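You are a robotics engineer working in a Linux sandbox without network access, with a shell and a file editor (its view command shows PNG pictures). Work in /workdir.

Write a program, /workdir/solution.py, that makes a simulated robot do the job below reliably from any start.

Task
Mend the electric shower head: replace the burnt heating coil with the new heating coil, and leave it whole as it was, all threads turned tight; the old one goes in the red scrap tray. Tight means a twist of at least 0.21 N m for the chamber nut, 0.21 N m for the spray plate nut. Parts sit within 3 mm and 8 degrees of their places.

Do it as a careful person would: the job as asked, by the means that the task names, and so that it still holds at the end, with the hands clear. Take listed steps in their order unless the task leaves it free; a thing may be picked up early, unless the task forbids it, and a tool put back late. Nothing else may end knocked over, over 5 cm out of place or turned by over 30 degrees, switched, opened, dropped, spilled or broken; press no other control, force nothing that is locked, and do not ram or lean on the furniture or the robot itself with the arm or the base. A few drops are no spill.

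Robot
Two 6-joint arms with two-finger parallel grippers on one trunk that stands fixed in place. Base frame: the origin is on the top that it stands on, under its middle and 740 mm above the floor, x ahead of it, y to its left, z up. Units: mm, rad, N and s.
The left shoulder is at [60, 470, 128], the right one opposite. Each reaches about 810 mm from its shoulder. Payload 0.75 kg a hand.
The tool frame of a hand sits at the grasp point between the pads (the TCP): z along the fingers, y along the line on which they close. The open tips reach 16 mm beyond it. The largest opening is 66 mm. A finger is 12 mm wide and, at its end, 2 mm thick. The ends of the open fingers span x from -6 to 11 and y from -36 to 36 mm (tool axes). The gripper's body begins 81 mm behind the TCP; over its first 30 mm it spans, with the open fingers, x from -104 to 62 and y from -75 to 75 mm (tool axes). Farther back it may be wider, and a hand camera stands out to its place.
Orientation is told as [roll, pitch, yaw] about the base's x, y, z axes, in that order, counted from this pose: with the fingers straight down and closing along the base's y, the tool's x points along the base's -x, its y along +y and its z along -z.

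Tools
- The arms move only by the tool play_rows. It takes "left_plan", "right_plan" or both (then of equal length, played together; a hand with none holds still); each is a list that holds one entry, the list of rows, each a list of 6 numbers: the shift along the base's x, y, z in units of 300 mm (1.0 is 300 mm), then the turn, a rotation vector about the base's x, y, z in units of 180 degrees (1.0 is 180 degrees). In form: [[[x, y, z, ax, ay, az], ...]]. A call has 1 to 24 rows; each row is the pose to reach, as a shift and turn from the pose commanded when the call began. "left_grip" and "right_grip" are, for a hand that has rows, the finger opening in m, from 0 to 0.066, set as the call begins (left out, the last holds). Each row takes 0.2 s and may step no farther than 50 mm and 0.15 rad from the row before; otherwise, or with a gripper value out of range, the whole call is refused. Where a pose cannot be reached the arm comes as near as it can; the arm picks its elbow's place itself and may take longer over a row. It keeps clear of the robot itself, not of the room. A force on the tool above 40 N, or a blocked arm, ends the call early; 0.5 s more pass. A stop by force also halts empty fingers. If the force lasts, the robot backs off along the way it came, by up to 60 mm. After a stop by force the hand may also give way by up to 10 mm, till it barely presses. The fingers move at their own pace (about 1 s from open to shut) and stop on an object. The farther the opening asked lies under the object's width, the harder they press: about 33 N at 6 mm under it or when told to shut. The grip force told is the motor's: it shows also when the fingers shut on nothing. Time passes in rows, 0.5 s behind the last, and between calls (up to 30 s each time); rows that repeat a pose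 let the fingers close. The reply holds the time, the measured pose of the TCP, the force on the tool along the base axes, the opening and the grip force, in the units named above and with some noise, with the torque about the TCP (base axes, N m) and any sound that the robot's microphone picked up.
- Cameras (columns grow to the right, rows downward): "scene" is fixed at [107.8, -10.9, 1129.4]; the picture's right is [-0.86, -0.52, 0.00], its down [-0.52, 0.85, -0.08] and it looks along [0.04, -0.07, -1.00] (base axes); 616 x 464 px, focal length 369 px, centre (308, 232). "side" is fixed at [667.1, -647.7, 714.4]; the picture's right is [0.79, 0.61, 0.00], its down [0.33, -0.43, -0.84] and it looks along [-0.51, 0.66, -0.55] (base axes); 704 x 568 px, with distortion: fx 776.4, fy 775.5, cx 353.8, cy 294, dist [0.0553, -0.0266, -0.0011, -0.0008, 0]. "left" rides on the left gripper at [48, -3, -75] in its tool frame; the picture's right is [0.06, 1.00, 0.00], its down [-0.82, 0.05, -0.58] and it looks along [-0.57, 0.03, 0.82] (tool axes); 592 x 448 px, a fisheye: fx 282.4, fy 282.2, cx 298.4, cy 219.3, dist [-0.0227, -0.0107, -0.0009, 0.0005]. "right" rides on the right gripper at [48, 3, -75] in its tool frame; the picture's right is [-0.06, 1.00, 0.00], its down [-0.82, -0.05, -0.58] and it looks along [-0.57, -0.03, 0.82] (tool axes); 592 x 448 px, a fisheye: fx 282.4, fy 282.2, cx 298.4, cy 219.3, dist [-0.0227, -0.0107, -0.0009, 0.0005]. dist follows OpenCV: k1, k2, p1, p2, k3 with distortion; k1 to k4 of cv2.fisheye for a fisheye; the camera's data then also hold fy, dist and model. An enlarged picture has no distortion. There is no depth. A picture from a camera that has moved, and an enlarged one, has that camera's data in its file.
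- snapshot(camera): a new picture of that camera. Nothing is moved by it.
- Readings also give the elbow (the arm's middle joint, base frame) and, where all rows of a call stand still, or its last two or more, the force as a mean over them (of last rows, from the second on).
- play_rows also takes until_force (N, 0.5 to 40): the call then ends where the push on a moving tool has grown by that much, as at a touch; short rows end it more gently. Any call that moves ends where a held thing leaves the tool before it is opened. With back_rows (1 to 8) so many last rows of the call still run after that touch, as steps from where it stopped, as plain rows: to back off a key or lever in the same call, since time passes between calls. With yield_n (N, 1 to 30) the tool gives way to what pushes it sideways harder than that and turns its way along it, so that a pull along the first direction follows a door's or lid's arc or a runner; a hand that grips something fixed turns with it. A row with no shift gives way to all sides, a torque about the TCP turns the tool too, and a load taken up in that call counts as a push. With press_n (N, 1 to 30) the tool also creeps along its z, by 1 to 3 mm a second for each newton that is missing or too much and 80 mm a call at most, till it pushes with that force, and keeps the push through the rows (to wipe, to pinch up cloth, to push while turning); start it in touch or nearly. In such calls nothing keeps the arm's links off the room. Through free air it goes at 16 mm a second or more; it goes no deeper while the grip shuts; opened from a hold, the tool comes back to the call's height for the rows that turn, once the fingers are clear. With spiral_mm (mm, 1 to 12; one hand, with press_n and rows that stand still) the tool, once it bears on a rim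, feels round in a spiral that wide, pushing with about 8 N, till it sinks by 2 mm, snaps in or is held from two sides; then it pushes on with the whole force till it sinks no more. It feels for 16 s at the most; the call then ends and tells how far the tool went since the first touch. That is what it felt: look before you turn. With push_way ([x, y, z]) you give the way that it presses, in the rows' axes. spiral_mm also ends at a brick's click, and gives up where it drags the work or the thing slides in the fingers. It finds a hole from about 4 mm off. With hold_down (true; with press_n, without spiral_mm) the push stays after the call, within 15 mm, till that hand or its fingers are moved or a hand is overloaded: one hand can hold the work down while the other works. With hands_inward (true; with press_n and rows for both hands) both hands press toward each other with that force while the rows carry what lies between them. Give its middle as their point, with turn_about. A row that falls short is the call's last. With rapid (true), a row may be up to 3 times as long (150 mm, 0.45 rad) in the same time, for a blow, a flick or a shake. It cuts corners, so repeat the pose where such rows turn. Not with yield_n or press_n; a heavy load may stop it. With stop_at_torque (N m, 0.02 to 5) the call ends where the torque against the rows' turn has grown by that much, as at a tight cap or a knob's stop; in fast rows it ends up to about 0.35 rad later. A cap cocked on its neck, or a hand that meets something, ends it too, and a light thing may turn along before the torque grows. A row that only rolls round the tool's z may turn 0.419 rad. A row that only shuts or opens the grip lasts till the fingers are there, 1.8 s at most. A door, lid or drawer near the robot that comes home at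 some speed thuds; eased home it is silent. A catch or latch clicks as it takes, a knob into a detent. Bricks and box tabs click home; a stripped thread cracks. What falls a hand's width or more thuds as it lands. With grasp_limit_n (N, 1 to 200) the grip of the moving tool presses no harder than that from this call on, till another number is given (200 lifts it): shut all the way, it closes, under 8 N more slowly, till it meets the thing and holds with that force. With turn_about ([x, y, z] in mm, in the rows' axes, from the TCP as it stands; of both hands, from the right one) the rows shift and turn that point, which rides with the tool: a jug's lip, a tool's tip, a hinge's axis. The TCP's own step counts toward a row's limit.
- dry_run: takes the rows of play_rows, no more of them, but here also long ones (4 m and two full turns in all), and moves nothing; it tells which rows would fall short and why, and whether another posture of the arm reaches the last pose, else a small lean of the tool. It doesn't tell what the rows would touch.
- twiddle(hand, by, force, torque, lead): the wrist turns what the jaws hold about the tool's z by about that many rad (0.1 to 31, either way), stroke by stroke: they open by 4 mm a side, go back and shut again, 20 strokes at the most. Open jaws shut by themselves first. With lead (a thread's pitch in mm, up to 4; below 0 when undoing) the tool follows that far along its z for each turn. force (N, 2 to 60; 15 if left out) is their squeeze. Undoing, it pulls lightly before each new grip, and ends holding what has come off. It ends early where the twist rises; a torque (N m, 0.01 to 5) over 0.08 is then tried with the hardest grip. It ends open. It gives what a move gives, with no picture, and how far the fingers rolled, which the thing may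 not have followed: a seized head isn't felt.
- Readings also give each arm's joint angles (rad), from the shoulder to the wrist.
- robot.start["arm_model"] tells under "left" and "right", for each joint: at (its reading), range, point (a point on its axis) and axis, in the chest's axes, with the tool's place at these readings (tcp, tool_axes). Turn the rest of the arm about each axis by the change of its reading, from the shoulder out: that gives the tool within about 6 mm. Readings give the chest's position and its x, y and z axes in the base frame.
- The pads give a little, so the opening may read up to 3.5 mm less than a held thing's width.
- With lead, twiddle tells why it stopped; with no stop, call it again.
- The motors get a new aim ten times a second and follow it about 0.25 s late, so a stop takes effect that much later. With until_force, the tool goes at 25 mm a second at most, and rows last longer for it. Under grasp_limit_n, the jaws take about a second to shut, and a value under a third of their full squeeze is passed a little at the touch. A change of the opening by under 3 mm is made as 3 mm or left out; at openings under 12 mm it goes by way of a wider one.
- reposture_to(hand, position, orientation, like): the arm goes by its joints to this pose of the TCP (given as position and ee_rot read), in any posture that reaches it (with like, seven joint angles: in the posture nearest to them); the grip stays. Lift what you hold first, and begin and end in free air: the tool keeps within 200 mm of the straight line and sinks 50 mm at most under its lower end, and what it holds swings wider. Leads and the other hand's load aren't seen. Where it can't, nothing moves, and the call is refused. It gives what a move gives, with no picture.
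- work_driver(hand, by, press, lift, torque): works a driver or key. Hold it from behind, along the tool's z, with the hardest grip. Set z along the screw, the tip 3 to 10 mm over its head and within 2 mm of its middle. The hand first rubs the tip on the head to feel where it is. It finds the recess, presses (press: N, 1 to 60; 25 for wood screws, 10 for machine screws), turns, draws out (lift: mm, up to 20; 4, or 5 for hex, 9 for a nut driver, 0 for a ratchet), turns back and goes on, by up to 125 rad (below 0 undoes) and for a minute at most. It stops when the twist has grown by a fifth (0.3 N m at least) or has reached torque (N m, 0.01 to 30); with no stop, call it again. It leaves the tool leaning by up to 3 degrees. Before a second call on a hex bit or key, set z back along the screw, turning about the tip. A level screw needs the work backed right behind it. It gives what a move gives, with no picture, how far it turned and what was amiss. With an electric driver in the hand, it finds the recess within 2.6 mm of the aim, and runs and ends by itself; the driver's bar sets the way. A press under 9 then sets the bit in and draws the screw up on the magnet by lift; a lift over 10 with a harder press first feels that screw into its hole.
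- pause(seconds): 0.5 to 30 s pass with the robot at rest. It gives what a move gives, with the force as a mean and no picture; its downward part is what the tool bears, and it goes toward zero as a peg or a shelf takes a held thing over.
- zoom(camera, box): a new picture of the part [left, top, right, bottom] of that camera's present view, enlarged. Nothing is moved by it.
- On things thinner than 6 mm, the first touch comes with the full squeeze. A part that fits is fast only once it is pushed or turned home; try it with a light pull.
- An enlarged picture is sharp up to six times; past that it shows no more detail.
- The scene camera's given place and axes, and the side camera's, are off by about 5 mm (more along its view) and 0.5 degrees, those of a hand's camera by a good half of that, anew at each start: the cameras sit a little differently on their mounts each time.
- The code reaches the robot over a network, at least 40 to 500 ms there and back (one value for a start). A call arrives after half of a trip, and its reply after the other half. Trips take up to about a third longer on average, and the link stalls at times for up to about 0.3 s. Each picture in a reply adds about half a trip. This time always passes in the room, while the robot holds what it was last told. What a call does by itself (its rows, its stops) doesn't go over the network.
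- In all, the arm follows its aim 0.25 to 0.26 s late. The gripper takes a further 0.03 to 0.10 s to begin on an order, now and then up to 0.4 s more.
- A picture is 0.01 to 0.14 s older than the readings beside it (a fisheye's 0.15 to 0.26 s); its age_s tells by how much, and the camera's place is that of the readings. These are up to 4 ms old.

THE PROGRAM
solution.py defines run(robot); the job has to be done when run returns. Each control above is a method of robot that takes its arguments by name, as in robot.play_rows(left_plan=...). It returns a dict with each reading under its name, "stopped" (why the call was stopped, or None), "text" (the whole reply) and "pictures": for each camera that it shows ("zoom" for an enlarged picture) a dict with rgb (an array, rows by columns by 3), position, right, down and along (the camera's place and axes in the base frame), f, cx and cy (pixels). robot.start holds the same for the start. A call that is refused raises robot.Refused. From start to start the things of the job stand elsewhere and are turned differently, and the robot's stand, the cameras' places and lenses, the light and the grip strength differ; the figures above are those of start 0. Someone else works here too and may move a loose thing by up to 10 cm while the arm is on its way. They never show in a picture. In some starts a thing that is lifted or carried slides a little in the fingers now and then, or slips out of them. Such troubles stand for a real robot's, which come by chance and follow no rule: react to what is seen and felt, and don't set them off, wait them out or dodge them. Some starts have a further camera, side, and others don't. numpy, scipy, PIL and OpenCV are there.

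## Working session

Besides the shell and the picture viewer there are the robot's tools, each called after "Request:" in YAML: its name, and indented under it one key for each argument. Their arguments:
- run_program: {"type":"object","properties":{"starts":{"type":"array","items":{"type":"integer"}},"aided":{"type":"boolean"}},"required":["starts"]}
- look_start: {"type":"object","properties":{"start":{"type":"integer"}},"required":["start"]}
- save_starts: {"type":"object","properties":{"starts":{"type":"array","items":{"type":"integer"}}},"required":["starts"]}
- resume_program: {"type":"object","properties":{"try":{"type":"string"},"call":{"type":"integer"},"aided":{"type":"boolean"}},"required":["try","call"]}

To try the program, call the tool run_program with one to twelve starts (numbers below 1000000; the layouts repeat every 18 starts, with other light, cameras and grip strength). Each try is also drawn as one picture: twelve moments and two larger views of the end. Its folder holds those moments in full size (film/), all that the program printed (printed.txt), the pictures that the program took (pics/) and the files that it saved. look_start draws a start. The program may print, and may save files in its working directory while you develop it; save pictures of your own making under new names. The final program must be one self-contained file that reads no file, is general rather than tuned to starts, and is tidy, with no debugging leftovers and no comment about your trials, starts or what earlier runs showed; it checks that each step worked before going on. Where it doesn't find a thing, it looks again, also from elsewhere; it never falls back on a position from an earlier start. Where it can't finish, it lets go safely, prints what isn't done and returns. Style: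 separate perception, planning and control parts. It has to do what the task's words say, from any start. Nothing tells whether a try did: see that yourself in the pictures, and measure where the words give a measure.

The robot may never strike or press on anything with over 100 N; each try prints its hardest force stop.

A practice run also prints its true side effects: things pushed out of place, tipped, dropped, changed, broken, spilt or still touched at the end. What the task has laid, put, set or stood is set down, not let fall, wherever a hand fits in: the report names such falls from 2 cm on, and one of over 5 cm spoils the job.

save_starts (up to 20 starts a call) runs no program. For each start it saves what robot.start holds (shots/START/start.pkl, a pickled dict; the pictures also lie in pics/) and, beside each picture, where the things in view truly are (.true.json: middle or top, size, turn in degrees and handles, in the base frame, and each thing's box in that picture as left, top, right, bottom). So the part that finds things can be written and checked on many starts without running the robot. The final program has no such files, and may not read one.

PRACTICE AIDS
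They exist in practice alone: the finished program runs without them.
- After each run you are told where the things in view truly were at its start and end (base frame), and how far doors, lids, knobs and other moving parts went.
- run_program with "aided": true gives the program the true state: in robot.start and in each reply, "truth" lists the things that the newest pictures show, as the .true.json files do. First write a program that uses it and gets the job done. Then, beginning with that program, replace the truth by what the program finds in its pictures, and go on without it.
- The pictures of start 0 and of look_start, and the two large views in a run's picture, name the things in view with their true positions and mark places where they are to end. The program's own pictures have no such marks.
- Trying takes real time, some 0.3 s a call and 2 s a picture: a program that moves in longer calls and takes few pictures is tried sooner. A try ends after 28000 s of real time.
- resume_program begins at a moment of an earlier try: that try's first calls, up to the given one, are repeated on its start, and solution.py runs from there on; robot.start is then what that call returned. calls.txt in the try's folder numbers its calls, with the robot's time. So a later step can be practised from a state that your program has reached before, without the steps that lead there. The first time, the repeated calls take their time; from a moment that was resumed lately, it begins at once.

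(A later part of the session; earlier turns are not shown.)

View /workdir/v/m.png

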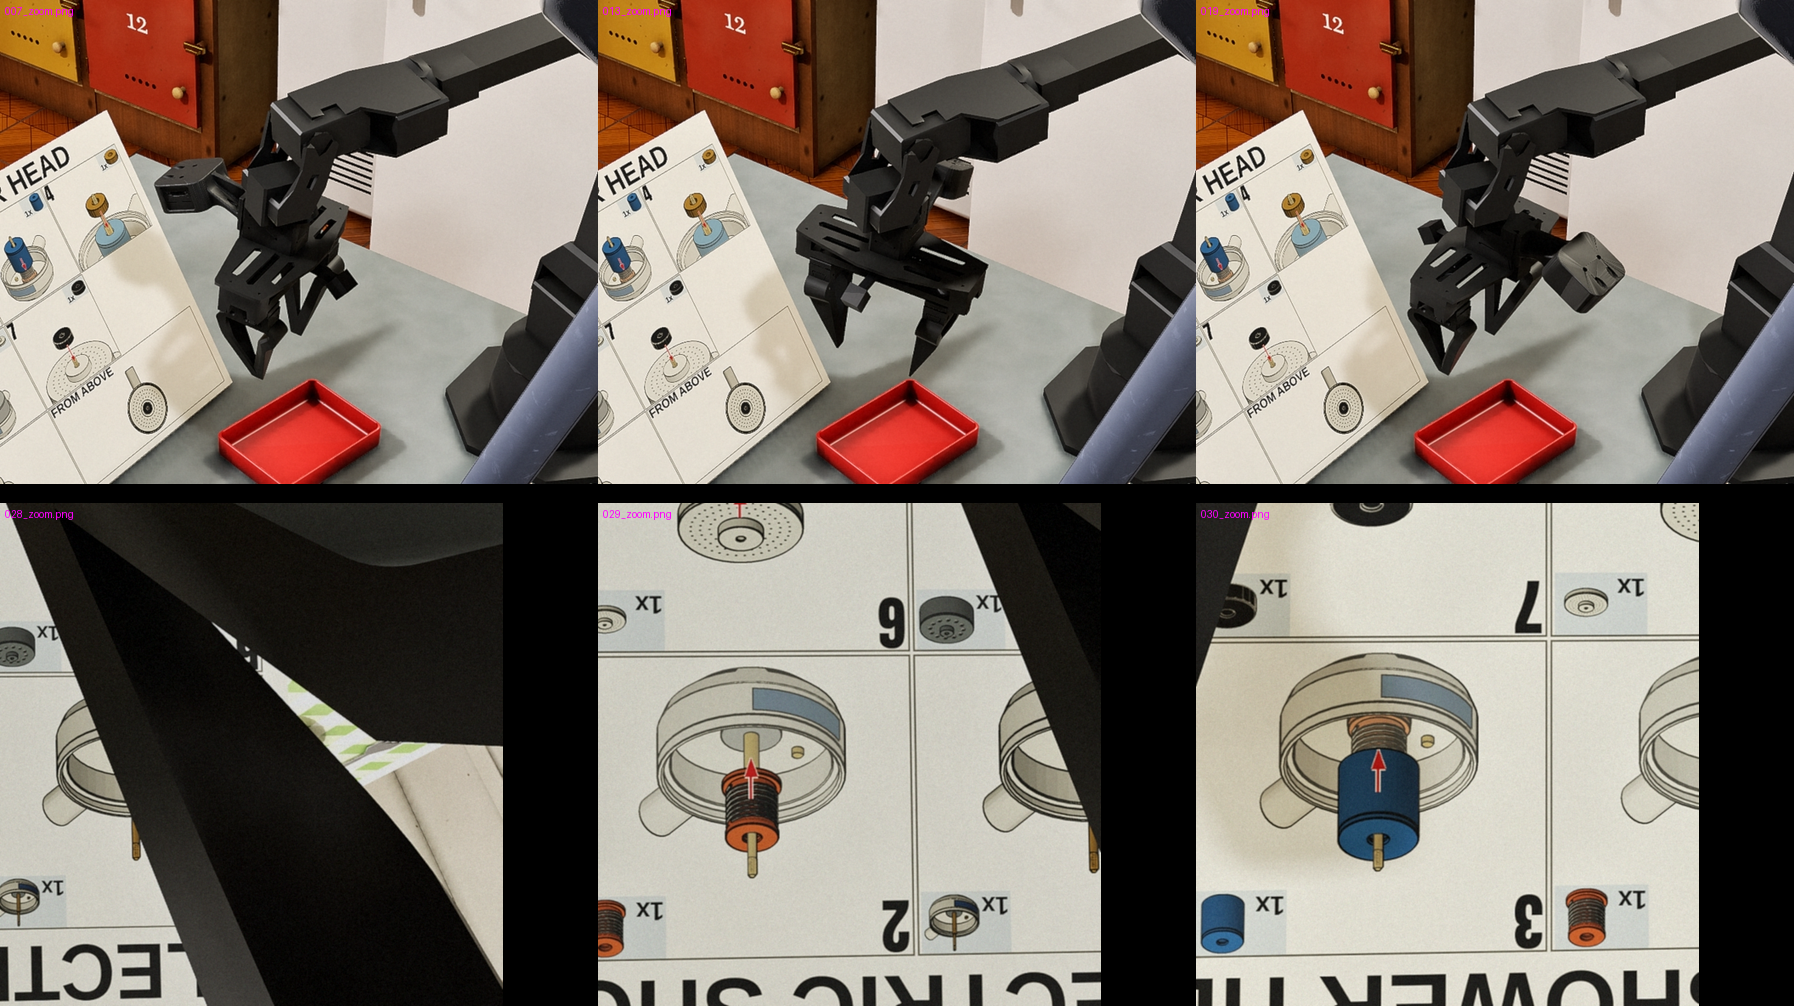

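```bash
cd /workdir; ls; ls src exp tools runs; cat build.sh; cat src/10_geometry.py
```

```text
build.sh
exp
pics
runs
shots
solution.py
src
start0
tools
v
exp:
base.py
common.py
dev.py
e1.py
e10.py
e2.py
e3.py
e4.py
e5.py
e6.py
e7.py
e8.py
e9.py

runs:
002_start2
003_start2
004_start2
004_start5
004_start9
005_start10
005_start12
005_start16
005_start2
005_start5
005_start9
006_start2
007_start2
008_start2
009_start2
010_start2
011_start2
012_start2
013_start2
014_start2
015_start0
015_start1
015_start10
015_start3
015_start4
015_start5
015_start6
015_start7
015_start8
015_start9
016_start2
017_start2

src:
10_geometry.py
20_holes.py
50_arm.py

tools:
cam.py
kin.py
lib.py
mont.py
plate.py
#!/bin/bash
# usage: build.sh experiment.py [state.pkl]
cd /workdir; cat src/*.py exp/dev.py exp/common.py "$1" > solution.py
if [ -n "$2" ]; then python3 -c "
import sys,zlib,base64
print('STATE_B64 = %r' % base64.b64encode(zlib.compress(open('$2','rb').read())).decode())" >> solution.py; fi
python3 -c "import ast;ast.parse(open('solution.py').read())"
import cv2
import numpy as np
from scipy import ndimage
from scipy.optimize import least_squares
from scipy.spatial import cKDTree

# =============================================================================
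# Geometry (mm, rad; base frame unless told otherwise)
# =============================================================================

UP = np.array([0.0, 0.0, 1.0])
FINGERS_DOWN = np.diag([-1.0, 1.0, -1.0])


class Trouble(Exception):
    """A step has failed in a way that its caller has to deal with."""


def norm(v):
    return float(np.linalg.norm(v))


def unit(v):
    return np.asarray(v, float) / max(norm(v), 1e-12)


def wrap(angle, period=2 * np.pi):
    return (angle + period / 2) % period - period / 2


def at_height(xy, z):
    return np.array([xy[0], xy[1], z], float)


def heading(angle):
    return np.array([np.cos(angle), np.sin(angle), 0.0])


def bearing(v):
    return float(np.arctan2(v[1], v[0]))


def turn(vector):
    """Rotation matrix of a rotation vector."""
    return cv2.Rodrigues(np.array(vector, float))[0]


def turn_vector(matrix):
    """Rotation vector of a rotation matrix."""
    skew = np.array([matrix[2, 1] - matrix[1, 2], matrix[0, 2] - matrix[2, 0], matrix[1, 0] - matrix[0, 1]]) / 2
    angle = np.arctan2(norm(skew), (np.trace(matrix) - 1) / 2)
    return unit(skew) * angle if angle < 3 else cv2.Rodrigues(matrix)[0].ravel()


def turn_onto(a, b):
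    """The least rotation that takes direction a to direction b."""
    return turn(unit(np.cross(a, b)) * angle_between(a, b))


def angle_between(a, b):
    return float(np.arctan2(norm(np.cross(a, b)), np.dot(a, b)))


def orthonormal(matrix):
    u, _, v = np.linalg.svd(np.array(matrix, float))
    return u @ v


class Pose:
    """A rigid placement: origin p and axes R (as columns)."""

    def __init__(self, p, R=np.eye(3)):
        self.p, self.R = np.array(p, float), np.array(R, float)

    def __mul__(self, other):
        return Pose(self.R @ other.p + self.p, self.R @ other.R)

    def inverse(self):
        return Pose(-self.R.T @ self.p, self.R.T)

    def apply(self, points):
        return np.asarray(points) @ self.R.T + self.p

    def shifted(self, shift):
        return Pose(self.p + shift, self.R)

    def towards(self, other, share):
        swing = turn_vector(other.R @ self.R.T)
        return Pose(self.p + share * (other.p - self.p), turn(share * swing) @ self.R)

    @property
    def axis(self):
        return self.R[:, 2]


def tool_axes(yaw, pitch=0.0, roll=0.0):
    """Tool axes: turned by yaw from fingers-down, fingers raised forward by pitch, rolled about them."""
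    return turn(UP * yaw) @ turn([0, -pitch, 0]) @ FINGERS_DOWN @ turn(UP * roll)


class Kinematics:
    """The joint chain of one arm, as its motors read it."""

    JOINTS = [0, 1, 3, 4, 5, 6]

    def __init__(self, model, chest):
        self.zero = np.array(model["at"])[self.JOINTS]
        self.points = np.array(model["point"])[self.JOINTS] + chest
        self.axes = np.array([unit(a) for a in np.array(model["axis"])[self.JOINTS]])
        self.limits = np.array(model["range"])[self.JOINTS]
        self.home = Pose(np.array(model["tcp"]) + chest, orthonormal(model["tool_axes"]).T)

    def chain(self, q):
        """The tool's pose, and each joint's point and axis."""
        R, t = np.eye(3), np.zeros(3)
        points, axes = np.empty((6, 3)), np.empty((6, 3))
        for i in range(6):
            points[i], axes[i] = R @ self.points[i] + t, R @ self.axes[i]
            R = R @ turn(self.axes[i] * (q[i] - self.zero[i]))
            t = points[i] - R @ self.points[i]
        return Pose(t, R) * self.home, points, axes

    def forward(self, q):
        return self.chain(q)[0]

    def jacobian(self, q):
        pose, points, axes = self.chain(q)
        return pose, np.vstack([np.cross(axes, pose.p - points).T, axes.T])

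    def inverse(self, goal, seed):
        """Joint angles near the seed that give the pose, or None."""
        q = np.array(seed, float)
        weights = np.array([1, 1, 1, 300, 300, 300.0])
        for _ in range(60):
            pose, jacobian = self.jacobian(q)
            error = np.r_[goal.p - pose.p, turn_vector(goal.R @ pose.R.T)] * weights
            if np.abs(error).max() < 1e-3:
                return q
            jacobian = jacobian * weights[:, None]
            step = np.linalg.solve(jacobian.T @ jacobian + np.eye(6), jacobian.T @ error)
            q += step / max(1.0, np.abs(step).max() / 0.4)
            q[2] = max(q[2], 0.2)
        return None

    def allows(self, q, margin=0.06):
        """Whether the joints are within their ranges and the elbow is clearly bent."""
        return (q is not None and q[2] > 0.25 + margin
                and bool(np.all((q > self.limits[:, 0] + margin) & (q < self.limits[:, 1] - margin))))


class View:
    """A picture with its lens and the camera's pose (x right, y down, z along the view)."""

    def __init__(self, picture):
        self.rgb = np.ascontiguousarray(picture["rgb"], np.uint8)
        self.pose = Pose(picture["position"], orthonormal([picture["right"], picture["down"], picture["along"]]).T)
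        self.focal = np.array([picture["f"], picture.get("fy", picture["f"])], float)
        self.centre = np.array([picture["cx"], picture["cy"]], float) - 0.5
        self.model = picture.get("model")
        self.dist = np.array(picture.get("dist", []), float)
        self.size = np.array(self.rgb.shape[1::-1])
        self.tool = None  # for a hand's camera: the tool's true pose

    def _fisheye_gain(self, theta):
        return 1 + sum(k * theta ** (2 * i + 2) for i, k in enumerate(self.dist))

    def project_local(self, points):
        points = np.asarray(points, float)
        if self.model == "fisheye":
            radius = np.hypot(points[..., :1], points[..., 1:2]) + 1e-12
            theta = np.arctan2(radius, points[..., 2:])
            flat = points[..., :2] * theta * self._fisheye_gain(np.minimum(theta, 1.4)) / radius
        else:
            flat = points[..., :2] / np.maximum(points[..., 2:], 1e-3)
            if self.dist.size:
                square = np.minimum((flat ** 2).sum(-1, keepdims=True), 1.0)
                flat = flat * (1 + self.dist[0] * square + self.dist[1] * square ** 2)
        return flat * self.focal + self.centre

    def project(self, points):
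        return self.project_local((np.asarray(points, float) - self.pose.p) @ self.pose.R)

    def rays(self, pixels):
        flat = (np.asarray(pixels, float) - self.centre) / self.focal
        radius = np.linalg.norm(flat, axis=-1, keepdims=True) + 1e-12
        if self.model == "fisheye":
            theta = radius
            for _ in range(6):
                theta = radius / self._fisheye_gain(theta)
        else:
            gain = 1 + self.dist[0] * radius ** 2 + self.dist[1] * radius ** 4 if self.dist.size else 1
            theta = np.arctan(radius / gain)
        return np.concatenate([flat * np.sin(theta) / radius, np.cos(theta)], -1) @ self.pose.R.T

    def on_level(self, pixels, z):
        """Where the pixels' rays meet the level plane at height z."""
        rays = self.rays(pixels)
        return self.pose.p + rays * (z - self.pose.p[2]) / np.minimum(rays[..., 2:], -1e-3)

    def shows(self, pixels, margin=2):
        return np.all((pixels >= margin) & (pixels <= self.size - 1 - margin), axis=-1)

    def scale_at(self, point):
        """Pixels per mm at a point."""
        ray = np.asarray(point) - self.pose.p
        across = unit(np.cross(ray, self.pose.R[:, 1]))
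        return norm(self.project(point + across) - self.project(point))

    def box_round(self, centre, radius):
        """The part of the picture that holds a ball, as zoom takes it."""
        pixel, half = self.project(centre), radius * self.scale_at(centre)
        low = np.clip(pixel - half, 0, self.size - 20)
        high = np.clip(pixel + half, low + 19, self.size - 1)
        return [float(v) for v in (*low, *high)]
```

```bash
cd /workdir; cat src/20_holes.py; cat src/50_arm.py
```

```text
# =============================================================================
# Perception: the spray plate's holes, and the arms' calibration on them
# =============================================================================

PLATE_TOP = 105.0
HOLE_RINGS = np.array([27.05, 35.33, 43.65])
HOLES = np.array([radius * heading(2 * np.pi * k / count)
                  for radius, count in zip(HOLE_RINGS, (20, 28, 36)) for k in range(count)])


def find_dark_dots(view, size):
    """Centres of dark dots, under size pixels wide, on a light ground."""
    grey = cv2.cvtColor(view.rgb, cv2.COLOR_RGB2GRAY)
    size = int(size) | 1
    ground = cv2.morphologyEx(grey, cv2.MORPH_CLOSE, cv2.getStructuringElement(cv2.MORPH_ELLIPSE, (size, size)))
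    depth = 1 - grey / np.maximum(ground, 1.0)
    count, labels, stats, _ = cv2.connectedComponentsWithStats(((depth > 0.14) & (ground > 90)).astype(np.uint8))
    kept = [i for i in range(1, count) if max(stats[i, 2:4]) < size]
    if not kept:
        return np.empty((0, 2))
    weights = np.maximum(depth - 0.05, 0)
    return np.array(ndimage.center_of_mass(weights, ndimage.grey_dilation(labels, 3), kept))[:, ::-1]


def find_plate_holes(view, guess, reach):
    """The plate's face near a guessed pose: its pose, and the holes matched (model points, pixels); or None."""
    dots = find_dark_dots(view, max(7, 4.5 * view.scale_at(guess.p)))
    rays = view.rays(dots)

    def on_face(face):
        along = np.dot(face.p - view.pose.p, face.axis) / (rays @ face.axis)
        return face.inverse().apply(view.pose.p + rays * along[:, None])[:, :2]

    def ring_error(radii):
        return radii - HOLE_RINGS[np.abs(radii[..., None] - HOLE_RINGS).argmin(-1)]

    def varied(face, x):
        return Pose(face.p + x[:3], turn(x[3:]) @ face.R)

    near = np.linalg.norm(on_face(guess), axis=1) < reach + 50
    dots, rays = dots[near], rays[near]
    if len(dots) < 30:
        return None
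    steps = np.arange(-reach, reach + 1, 1.5)
    centres = np.stack(np.meshgrid(steps, steps), -1).reshape(-1, 2)
    radii = np.linalg.norm(on_face(guess)[None] - centres[:, None], axis=2)
    votes = [(np.exp(-ring_error(radii / scale) ** 2 / 2).sum(1), scale) for scale in np.arange(0.88, 1.13, 0.03)]
    score, scale = max(votes, key=lambda vote: vote[0].max())
    centre = guess.apply(np.r_[centres[score.argmax()], 0])
    face = Pose(view.pose.p + (centre - view.pose.p) / scale, guess.R)
    units = [1, 1, 1, 0.01, 0.01, 0.01]
    for softness in (1.0, 0.3):
        fit = least_squares(lambda x: np.r_[ring_error(np.linalg.norm(on_face(varied(face, x)), axis=1)), x[3:]],
                            np.zeros(6), loss="cauchy", f_scale=softness, x_scale=units, max_nfev=25)
        face = varied(face, fit.x)
    tree, flat = cKDTree(HOLES[:, :2]), on_face(face)
    spin = min(np.radians(np.arange(-45, 45, 0.5)),
               key=lambda a: np.minimum(tree.query(flat @ turn(UP * a)[:2, :2])[0], 2).sum())
    face = Pose(face.p, face.R @ turn(UP * spin))
    for tolerance in (1.5, 0.7):
        miss, index = tree.query(on_face(face))
        good = miss < tolerance
        if good.sum() < 30:
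            return None
        points, pixels = HOLES[index[good]], dots[good]
        fit = least_squares(lambda x: (view.project(varied(face, x).apply(points)) - pixels).ravel(),
                            np.zeros(6), loss="soft_l1", f_scale=0.3, x_scale=units, max_nfev=25)
        face = varied(face, fit.x)
    return face, points, pixels


class Calibration:
    """How an arm truly stands: joint offsets, shift of its foot, and its camera's seat on the hand."""

    SPREAD = np.r_[0.03, 0.008, 0.008, 0.05, 0.05, 0.04, [2.5] * 3, [0.006] * 3, [3.0] * 3]

    def __init__(self, kinematics, mount):
        self.kinematics, self.told_mount = kinematics, mount
        self.errors = np.zeros(15)
        self.sightings = []

    @property
    def mount(self):
        return Pose(self.told_mount.p + self.errors[12:], turn(self.errors[9:12]) @ self.told_mount.R)

    def tool(self, q):
        """The tool's true pose at these readings."""
        return self.kinematics.forward(q + self.errors[:6]).shifted(self.errors[6:9])

    def joints(self, tool, seed):
        """The readings at which the tool truly has this pose, or None."""
        q = self.kinematics.inverse(tool.shifted(-self.errors[6:9]), seed + self.errors[:6])
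        return None if q is None else q - self.errors[:6]

    def refit(self, plate, plate_spread):
        """Fit the errors to all sightings of the level plate; gives its pose and the worst view's misfit."""
        yaw = bearing(plate.R[:, 0])

        def face_of(x):
            return Pose(plate.p + np.r_[x[15:17], 0], turn(UP * (yaw + x[17])))

        def misfits(x):
            self.errors = x[:15]
            for q, view, points, pixels in self.sightings:
                local = ((self.tool(q) * self.mount).inverse() * face_of(x)).apply(points)
                yield (view.project_local(local) - pixels).ravel() * norm(local.mean(0)) / view.focal[0]

        spread = np.r_[self.SPREAD, plate_spread, plate_spread, 0.3]
        fit = least_squares(lambda x: np.concatenate([0.5 * x / spread, *misfits(x)]),
                            np.r_[self.errors, 0, 0, 0], x_scale=spread, max_nfev=15)
        return face_of(fit.x), max(float(np.sqrt(np.mean(m ** 2))) for m in misfits(fit.x))


# =============================================================================
# Control: one arm
# =============================================================================

OPEN = 66.0


class Arm:
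    """Moves a hand to true poses, allowing for the calibration and for the joints' friction."""

    # Reading less aim of each joint after it has moved forward, and backward; refined as the arm works.
    SLACK = np.array([[-3, 0, -1, -3, -10, -3], [3, 26, 23, 5, 2, 3]]) / 1000
    STIFFNESS = 175e3  # of shoulder and elbow, N mm / rad

    def __init__(self, robot, side):
        start = robot.start
        self.robot, self.side = robot, side
        self.kinematics = Kinematics(start["arm_model"][side], np.array(start["chest position"]))
        self.shoulder = self.kinematics.points[1]
        self.slack = self.SLACK.copy()
        self._read(start)
        self.aim = self._joints_at(Pose(self.kinematics.forward(self.q - self.slack[0] - [0, 4e-3, 12e-3, 0, 0, 0]).p, FINGERS_DOWN), self.q)
        told = self.kinematics.home.inverse() * View(start["pictures"][side]).pose
        self.calibration = Calibration(self.kinematics, told)

    def _read(self, reply):
        roll, pitch, yaw = reply[self.side + "_ee_rot"]
        told = Pose(reply[self.side + "_position"],
                    turn([0, 0, yaw]) @ turn([0, pitch, 0]) @ turn([roll, 0, 0]) @ FINGERS_DOWN)
        angles = np.array(reply[self.side + "_joint angles"])[Kinematics.JOINTS]
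        self.q = self._joints_at(told, angles)
        self.width = reply[self.side + "_width"]
        self.twist = float(np.dot(reply[self.side + "_ft_torque"], told.axis))
        self.reply = reply

    def _joints_at(self, told, seed):
        q = self.kinematics.inverse(told, seed)
        return q if q is not None and np.abs(q - seed).max() < 0.08 else seed

    @property
    def pose(self):
        return self.calibration.tool(self.q)

    def facing(self, point):
        """The yaw at which the hand faces away from its shoulder."""
        return bearing(np.asarray(point)[:2] - self.shoulder[:2])

    # --- pictures

    def look(self, box=None):
        """A picture of the hand's camera, or of a part of it enlarged, with the camera's true pose."""
        if box is None:
            view = View(self.robot.snapshot(camera=self.side)["pictures"][self.side])
        else:
            view = View(self.robot.zoom(camera=self.side, box=box)["pictures"]["zoom"])
        self.q = view.q = self._joints_at(view.pose * self.calibration.told_mount.inverse(), self.q)
        view.tool = self.pose
        view.pose = view.tool * self.calibration.mount
        return view

    # --- rows

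    def play(self, aims, grip=None, **options):
        """Play joint aims as rows; tells whether all of them ran."""
        for first in range(0, len(aims), 24):
            origin, rows = self.kinematics.forward(self.aim), []
            for aim in aims[first:first + 24]:
                pose = self.kinematics.forward(aim)
                rows.append([*map(float, (pose.p - origin.p) / 300),
                             *map(float, turn_vector(pose.R @ origin.R.T) / np.pi)])
            options[self.side + "_plan"] = [rows]
            if grip is not None:
                options[self.side + "_grip"] = float(np.clip(grip, 0, OPEN)) / 1000
            self._read(self.robot.play_rows(**options))
            self.aim = aim
            if self.reply["stopped"] or "out of reach" in self.reply["text"]:
                self.aim = self.q - self.slack.mean(0)
                return False
        return True

    def reposture(self, q):
        """Go by the joints to these aims; afterwards the command is known exactly."""
        pose = self.kinematics.forward(q)
        R = pose.R @ FINGERS_DOWN
        angles = [np.arctan2(R[2, 1], R[2, 2]), -np.arcsin(R[2, 0]), np.arctan2(R[1, 0], R[0, 0])]
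        self._read(self.robot.reposture_to(hand=self.side, position=[float(v) for v in pose.p],
                                           orientation=[float(v) for v in angles],
                                           like=[float(v) for v in np.insert(q, 2, 0)]))
        self.aim = np.array(q)

    def _learn_slack(self, ways):
        """Take in how far the joints trail after they were driven forward (1) or backward (-1)."""
        trail = self.q - self.aim
        for edge, way in enumerate((1, -1)):
            error = np.clip(trail - self.slack[edge], -0.012, 0.012)
            self.slack[edge] += np.where(ways == way, np.where(way * error < 0, 0.7, 0.5) * error, 0)
        self.slack = np.sort(self.slack, axis=0)

    # --- moves

    def path(self, poses, pace, start=None):
        """Joint readings along straight lines through the poses, pace mm apart; None if out of reach."""
        q = self.q if start is None else start
        origin, path = self.calibration.tool(q), [q]
        for goal in poses:
            swing = norm(turn_vector(goal.R @ origin.R.T))
            count = int(np.ceil(max(norm(goal.p - origin.p) / pace, swing / min(0.11, pace / 80), 1)))
            for k in range(1, count + 1):
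                q = self.calibration.joints(origin.towards(goal, k / count), q)
                if not self.kinematics.allows(q, 0.02 if k == count else -0.04) or np.abs(q - path[-1]).max() > 0.6:
                    return None
                path.append(q)
            origin = goal
        return path

    def follow(self, path, grip=None, touching=False, **options):
        """Run along joint readings, each joint's aim leading it by its slack."""
        trail, aims = path[0] - self.aim, []
        for before, after in zip(path, path[1:]):
            trail = np.clip(trail - 6 * (after - before), *self.slack)
            aims.append(after - trail)
        done = self.play(aims + aims[-1:], grip, **options)
        if done and not touching:
            ways = (trail <= self.slack[0]) * 1 - (trail >= self.slack[1])
            self._learn_slack(np.where(np.abs(path[-1] - path[max(-4, -len(path))]) > 0.006, ways, 0))
        return done

    def move(self, *poses, pace=25.0, **options):
        """Go along straight lines through the poses; tells whether nothing cut the move short."""
        path = self.path(poses, pace)
        if path is None:
            raise Trouble(f"the {self.side} hand can't reach {poses[-1].p.round()}")
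        return self.follow(path, **options)

    def settle(self, goal, across=0.4, height=1.0, tilt=0.015, tries=6, point=np.zeros(3), touching=False):
        """Correct the pose until a point of the tool frame is where the goal has it."""
        for attempt in range(tries + 1):
            pose = self.pose
            miss = goal.apply(point) - pose.apply(point)
            lean = angle_between(pose.axis, goal.axis)
            if norm(miss[:2]) < across and abs(miss[2]) < height and lean < tilt:
                return True
            if attempt == tries:
                return False
            step = self.calibration.joints(goal, self.q)
            if step is None:
                return False
            step = step - self.q
            if abs(miss[2]) < height and lean < tilt and goal.axis[2] < -0.9:
                swing = self._wrist_step(miss, point)
                if angle_between(self.calibration.tool(self.q + swing).axis, goal.axis) < tilt:
                    step = swing
            step[np.abs(step) < 0.0006] = 0
            aim = np.where(step == 0, self.aim, self.q + step - np.where(step > 0, *self.slack))
            before = self.q
            if not self.play([(self.aim + aim) / 2, aim, aim]):
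                return False
            if not touching:
                self._learn_slack(np.sign(step))

    def _wrist_step(self, miss, point):
        """A small level shift made by the wrist alone, which sticks less than shoulder and elbow."""
        pose, jacobian = self.kinematics.jacobian(self.q + self.calibration.errors[:6])
        levers = jacobian[:3, 3:5] + np.cross(jacobian[3:, 3:5].T, pose.R @ point).T
        step = np.zeros(6)
        step[3:5] = np.linalg.solve(levers[:2], miss[:2])
        return step

    def roll(self, to, step=0.4, hold=0, **options):
        """Turn the last joint alone to an aim."""
        count = max(1, int(np.ceil(abs(to - self.aim[5]) / step)))
        angles = [*np.linspace(self.aim[5], to, count + 1)[1:], *[to] * hold]
        return self.play([np.r_[self.aim[:5], angle] for angle in angles], **options)

    def bear_down(self, force):
        """Press straight down with about this force on what the hand holds or touches."""
        levers = -self.kinematics.jacobian(self.q)[1][2, 1:3]
        aim = self.aim.copy()
        aim[1:3] = self.q[1:3] - self.slack.mean(0)[1:3] + levers * force / self.STIFFNESS
        return self.play([self.aim + (aim - self.aim) * share for share in (0.3, 0.6, 1, 1)])

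    def grip(self, opening, force=None):
        """Set the fingers' opening with the hand at rest."""
        options = {} if force is None else {"grasp_limit_n": float(force)}
        self.play([self.aim], opening, **options)
        for _ in range(4):
            before = self.width
            if abs(before - opening) < 1.5:
                break
            self.play([self.aim] * 2)
            if abs(self.width - before) < 0.3:
                break
        return self.width
```

```bash
cd /workdir; cat exp/dev.py; cat exp/common.py; cat tools/lib.py; cat tools/mont.py
```

```text
# ---- development logging
import pickle as _pk, time as _time, traceback as _tb, os as _os, io as _io, base64 as _b64, zlib as _zl
np.set_printoptions(suppress=True, precision=2, linewidth=220)
STATE_B64 = None
class _Rec:
    def __init__(s, robot):
        s._r = robot; s.start = robot.start; s.Refused = robot.Refused; s.log = []; s.n = 0; s.f = open('trace.txt', 'w'); s.truth = {}; s.t = robot.start.get('time_s', 0)
        s._truth(robot.start)
    def _truth(s, r):
        for t in r.get('truth') or []: s.truth[t['name']] = dict(t, n=s.n)
    def say(s, *a):
        print(f'[{s.n} {s.t:.0f}s]', *[round(x, 3) if isinstance(x, float) else x for x in a], file=s.f, flush=True)
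    def __getattr__(s, name):
        if name.startswith('__'): raise AttributeError(name)
        def f(**kw):
            try:
                r = getattr(s._r, name)(**kw)
            except s.Refused as e:
                s.say('  <%s> REFUSED' % name, str(e)[:300]); raise
            s.n += 1; s._truth(r); s.t = r.get('time_s', s.t)
            pics = {k: {a: b for a, b in p.items() if a != 'rgb'} for k, p in r.get('pictures', {}).items()}
            s.log.append((s.n, name, kw, {**{k: v for k, v in r.items() if k != 'pictures'}, 'pictures': pics}))
            x = [l for l in r['text'].split('\n') if l and not l.startswith(('left_', 'right_', 'chest', 'time_s', 'left joints', 'right joints', 'taken')) and 'it has an f' not in l]
            if x or r['stopped']: s.say('  <%s>' % name, r['stopped'] or '', x)
            return r
        return f
    def dump(s):
        _pk.dump(dict(log=s.log, start={k: v for k, v in s.start.items() if k != 'pictures'}), open('log.pkl', 'wb'))
class _P(_pk.Pickler):
    def persistent_id(s, o):
        if o is REC: return 'REC'
        if isinstance(o, type) and globals().get(o.__name__) is o and o.__module__ == Pose.__module__: return 'cls:' + o.__name__
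        if isinstance(o, np.ndarray) and o.size > 150000: return 'none'
class _U(_pk.Unpickler):
    def persistent_load(s, i):
        return REC if i == 'REC' else None if i == 'none' else globals()[i[4:]]
def stash(label, obj):
    with open(f'state_{REC.n:04d}_{label}.pkl', 'wb') as f: _P(f).dump((REC.n, REC.truth, obj))
    say('== stash', label)
def restore():
    REC.n, truth, obj = _U(_io.BytesIO(_zl.decompress(_b64.b64decode(STATE_B64)))).load()
    REC.truth = {**truth, **REC.truth}
    return obj
def run(robot):
    global say, REC
    REC = _Rec(robot); say = REC.say
    try:
        experiment(REC)
    except Exception:
        say(_tb.format_exc()); print(_tb.format_exc()[-600:])
    finally:
        REC.dump()


def park(arm):
    p=arm.pose.p; f=arm.facing(p)
    arm.move(Pose(at_height(arm.shoulder+280*heading(f),330),tool_axes(f/2)),pace=35)
    arm.move(Pose(at_height(arm.shoulder+250*heading(0),330),tool_axes(0)),pace=35)
def survey(arm, plate, spread):
    """calibration views"""
    cal=arm.calibration
    sg=1 if arm.side=='left' else -1
    for back, z, yaw, pitch, lean in [(20,190,0,0,0),(0,170,2.2,0,0),(0,170,-2.2,0,0),(0,175,0,0.3,0),(20,175,0,-0.2,0),(0,175,0,0,0.3),(0,175,0,0,-0.2)]:
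        f=arm.facing(plate.p)
        far=max(0,norm(plate.p[:2]-arm.shoulder[:2])-back-500)
        p=at_height(plate.p-(back+far)*heading(f),z)
        R=turn(heading(f)*lean*-sg)@tool_axes(arm.facing(p),pitch)
        if abs(arm.aim[5])>1: arm.roll(0)
        if not yaw or abs(arm.pose.p[2]-z)>8: 
            if not cal.sightings: arm.move(Pose(at_height(p,260),R),pace=35)
            arm.move(Pose(p,R))
        if yaw: arm.roll(yaw)
        arm.play([arm.aim])
        view=arm.look()
        found=find_plate_holes(view,plate,30)
        if not found: say('no holes'); continue
        face,points,pixels=found
        cal.sightings.append((view.q,view,points,pixels))
        plate,worst=cal.refit(plate,spread)
        say(len(points),face.p,plate.p,'%.2f'%worst,np.degrees(cal.errors[:6]),cal.errors[6:9],np.degrees(cal.errors[9:12]),cal.errors[12:])
    return plate
def goto(arm,goal,pace=25,**kw):
    arm.move(goal,pace=pace); n=REC.n; e0=arm.pose.p-goal.p
    ok=arm.settle(goal,**kw)
    say('goto',goal.p,'first',e0,'then',arm.pose.p-goal.p,'tilt %.2f'%np.degrees(angle_between(arm.pose.axis,goal.axis)),ok,REC.n-n,'slack',(arm.slack*1000).round().ravel())
def tr(*names):
    for n,t in REC.truth.items():
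        if any(k in n for k in names): say('   truth',n,t.get('centre'),t.get('yaw'),t.get('tilt'),t['size'],t.get('foot_top_z'))
def rd(arm):
    r=arm.reply; s=arm.side
    return (arm.pose.p, 'w',arm.width,'F',np.array(r.get(s+'_mean force') or r[s+'_force']),'T',np.array(r[s+'_ft_torque']),'q6 %.3f'%arm.q[5], 'lean %.2f'%np.degrees(angle_between(arm.pose.axis,-UP)))
def t1(name):
    t=REC.truth.get(name); return t and (t.get('centre'),t.get('yaw'),t.get('tilt'),t.get('foot_top_z'),REC.n-t.get('n',0))
def tall():
    for n,t in REC.truth.items():
        if REC.n-t.get('n',0)<3 and not any(k in n for k in('leaflet','tray','board')): say('   truth',n,{k:v for k,v in t.items() if k not in('name','n','box')})
def photos(arm,c,r=60,heights=(75,),zoom=True):
    for back,dz,pitch in [(0,heights[0],0),(70,heights[0]-10,0.25),(-45,heights[0]+15,0)]:
        f=arm.facing(c); p=c-back*heading(f)+UP*dz
        arm.move(Pose(p,tool_axes(f,pitch))); arm.play([arm.aim]); v=arm.look()
        if zoom: arm.look(v.box_round(c,r))
        say('photo',c,back)
def carry(arm,goal,top):
    p=arm.pose
    arm.move(Pose(at_height(p.p,top),p.R),pace=8)
    arm.move(Pose(at_height(goal.p,top),goal.R),pace=25)
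    arm.move(goal.shifted(UP*10),pace=15)
    arm.settle(goal.shifted(UP*10),across=1,height=2,tries=2)
    arm.move(goal,pace=4)
import glob, json, pickle, numpy as np
from PIL import Image
np.set_printoptions(suppress=True, precision=2, linewidth=200)
for _f in sorted(glob.glob('/workdir/src/*.py')): exec(compile(open(_f).read(), _f, 'exec'))
def load(path):
    p=json.load(open(path.replace('.png','.json'))); p['rgb']=np.array(Image.open(path).convert('RGB')); return p
def told(r,side):
    roll,pitch,yaw=r[side+'_ee_rot']
    return Pose(r[side+'_position'],turn([0,0,yaw])@turn([0,pitch,0])@turn([roll,0,0])@FINGERS_DOWN)
import sys
from PIL import Image, ImageDraw
def mont(files,out,cols=3,scale=1.0):
    ims=[Image.open(f).convert('RGB') for f in files]
    if scale!=1: ims=[im.resize((int(im.width*scale),int(im.height*scale)),Image.LANCZOS) for im in ims]
    w=max(i.width for i in ims);h=max(i.height for i in ims)
    rows=(len(ims)+cols-1)//cols
    M=Image.new('RGB',(w*cols,h*rows))
    for j,im in enumerate(ims):
        ImageDraw.Draw(im).text((5,5),files[j].split('/')[-1],fill=(255,0,255))
        M.paste(im,((j%cols)*w,(j//cols)*h))
    M.save(out)
if __name__=='__main__':
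    mont(sys.argv[4:],sys.argv[1],int(sys.argv[2]),float(sys.argv[3]))
```

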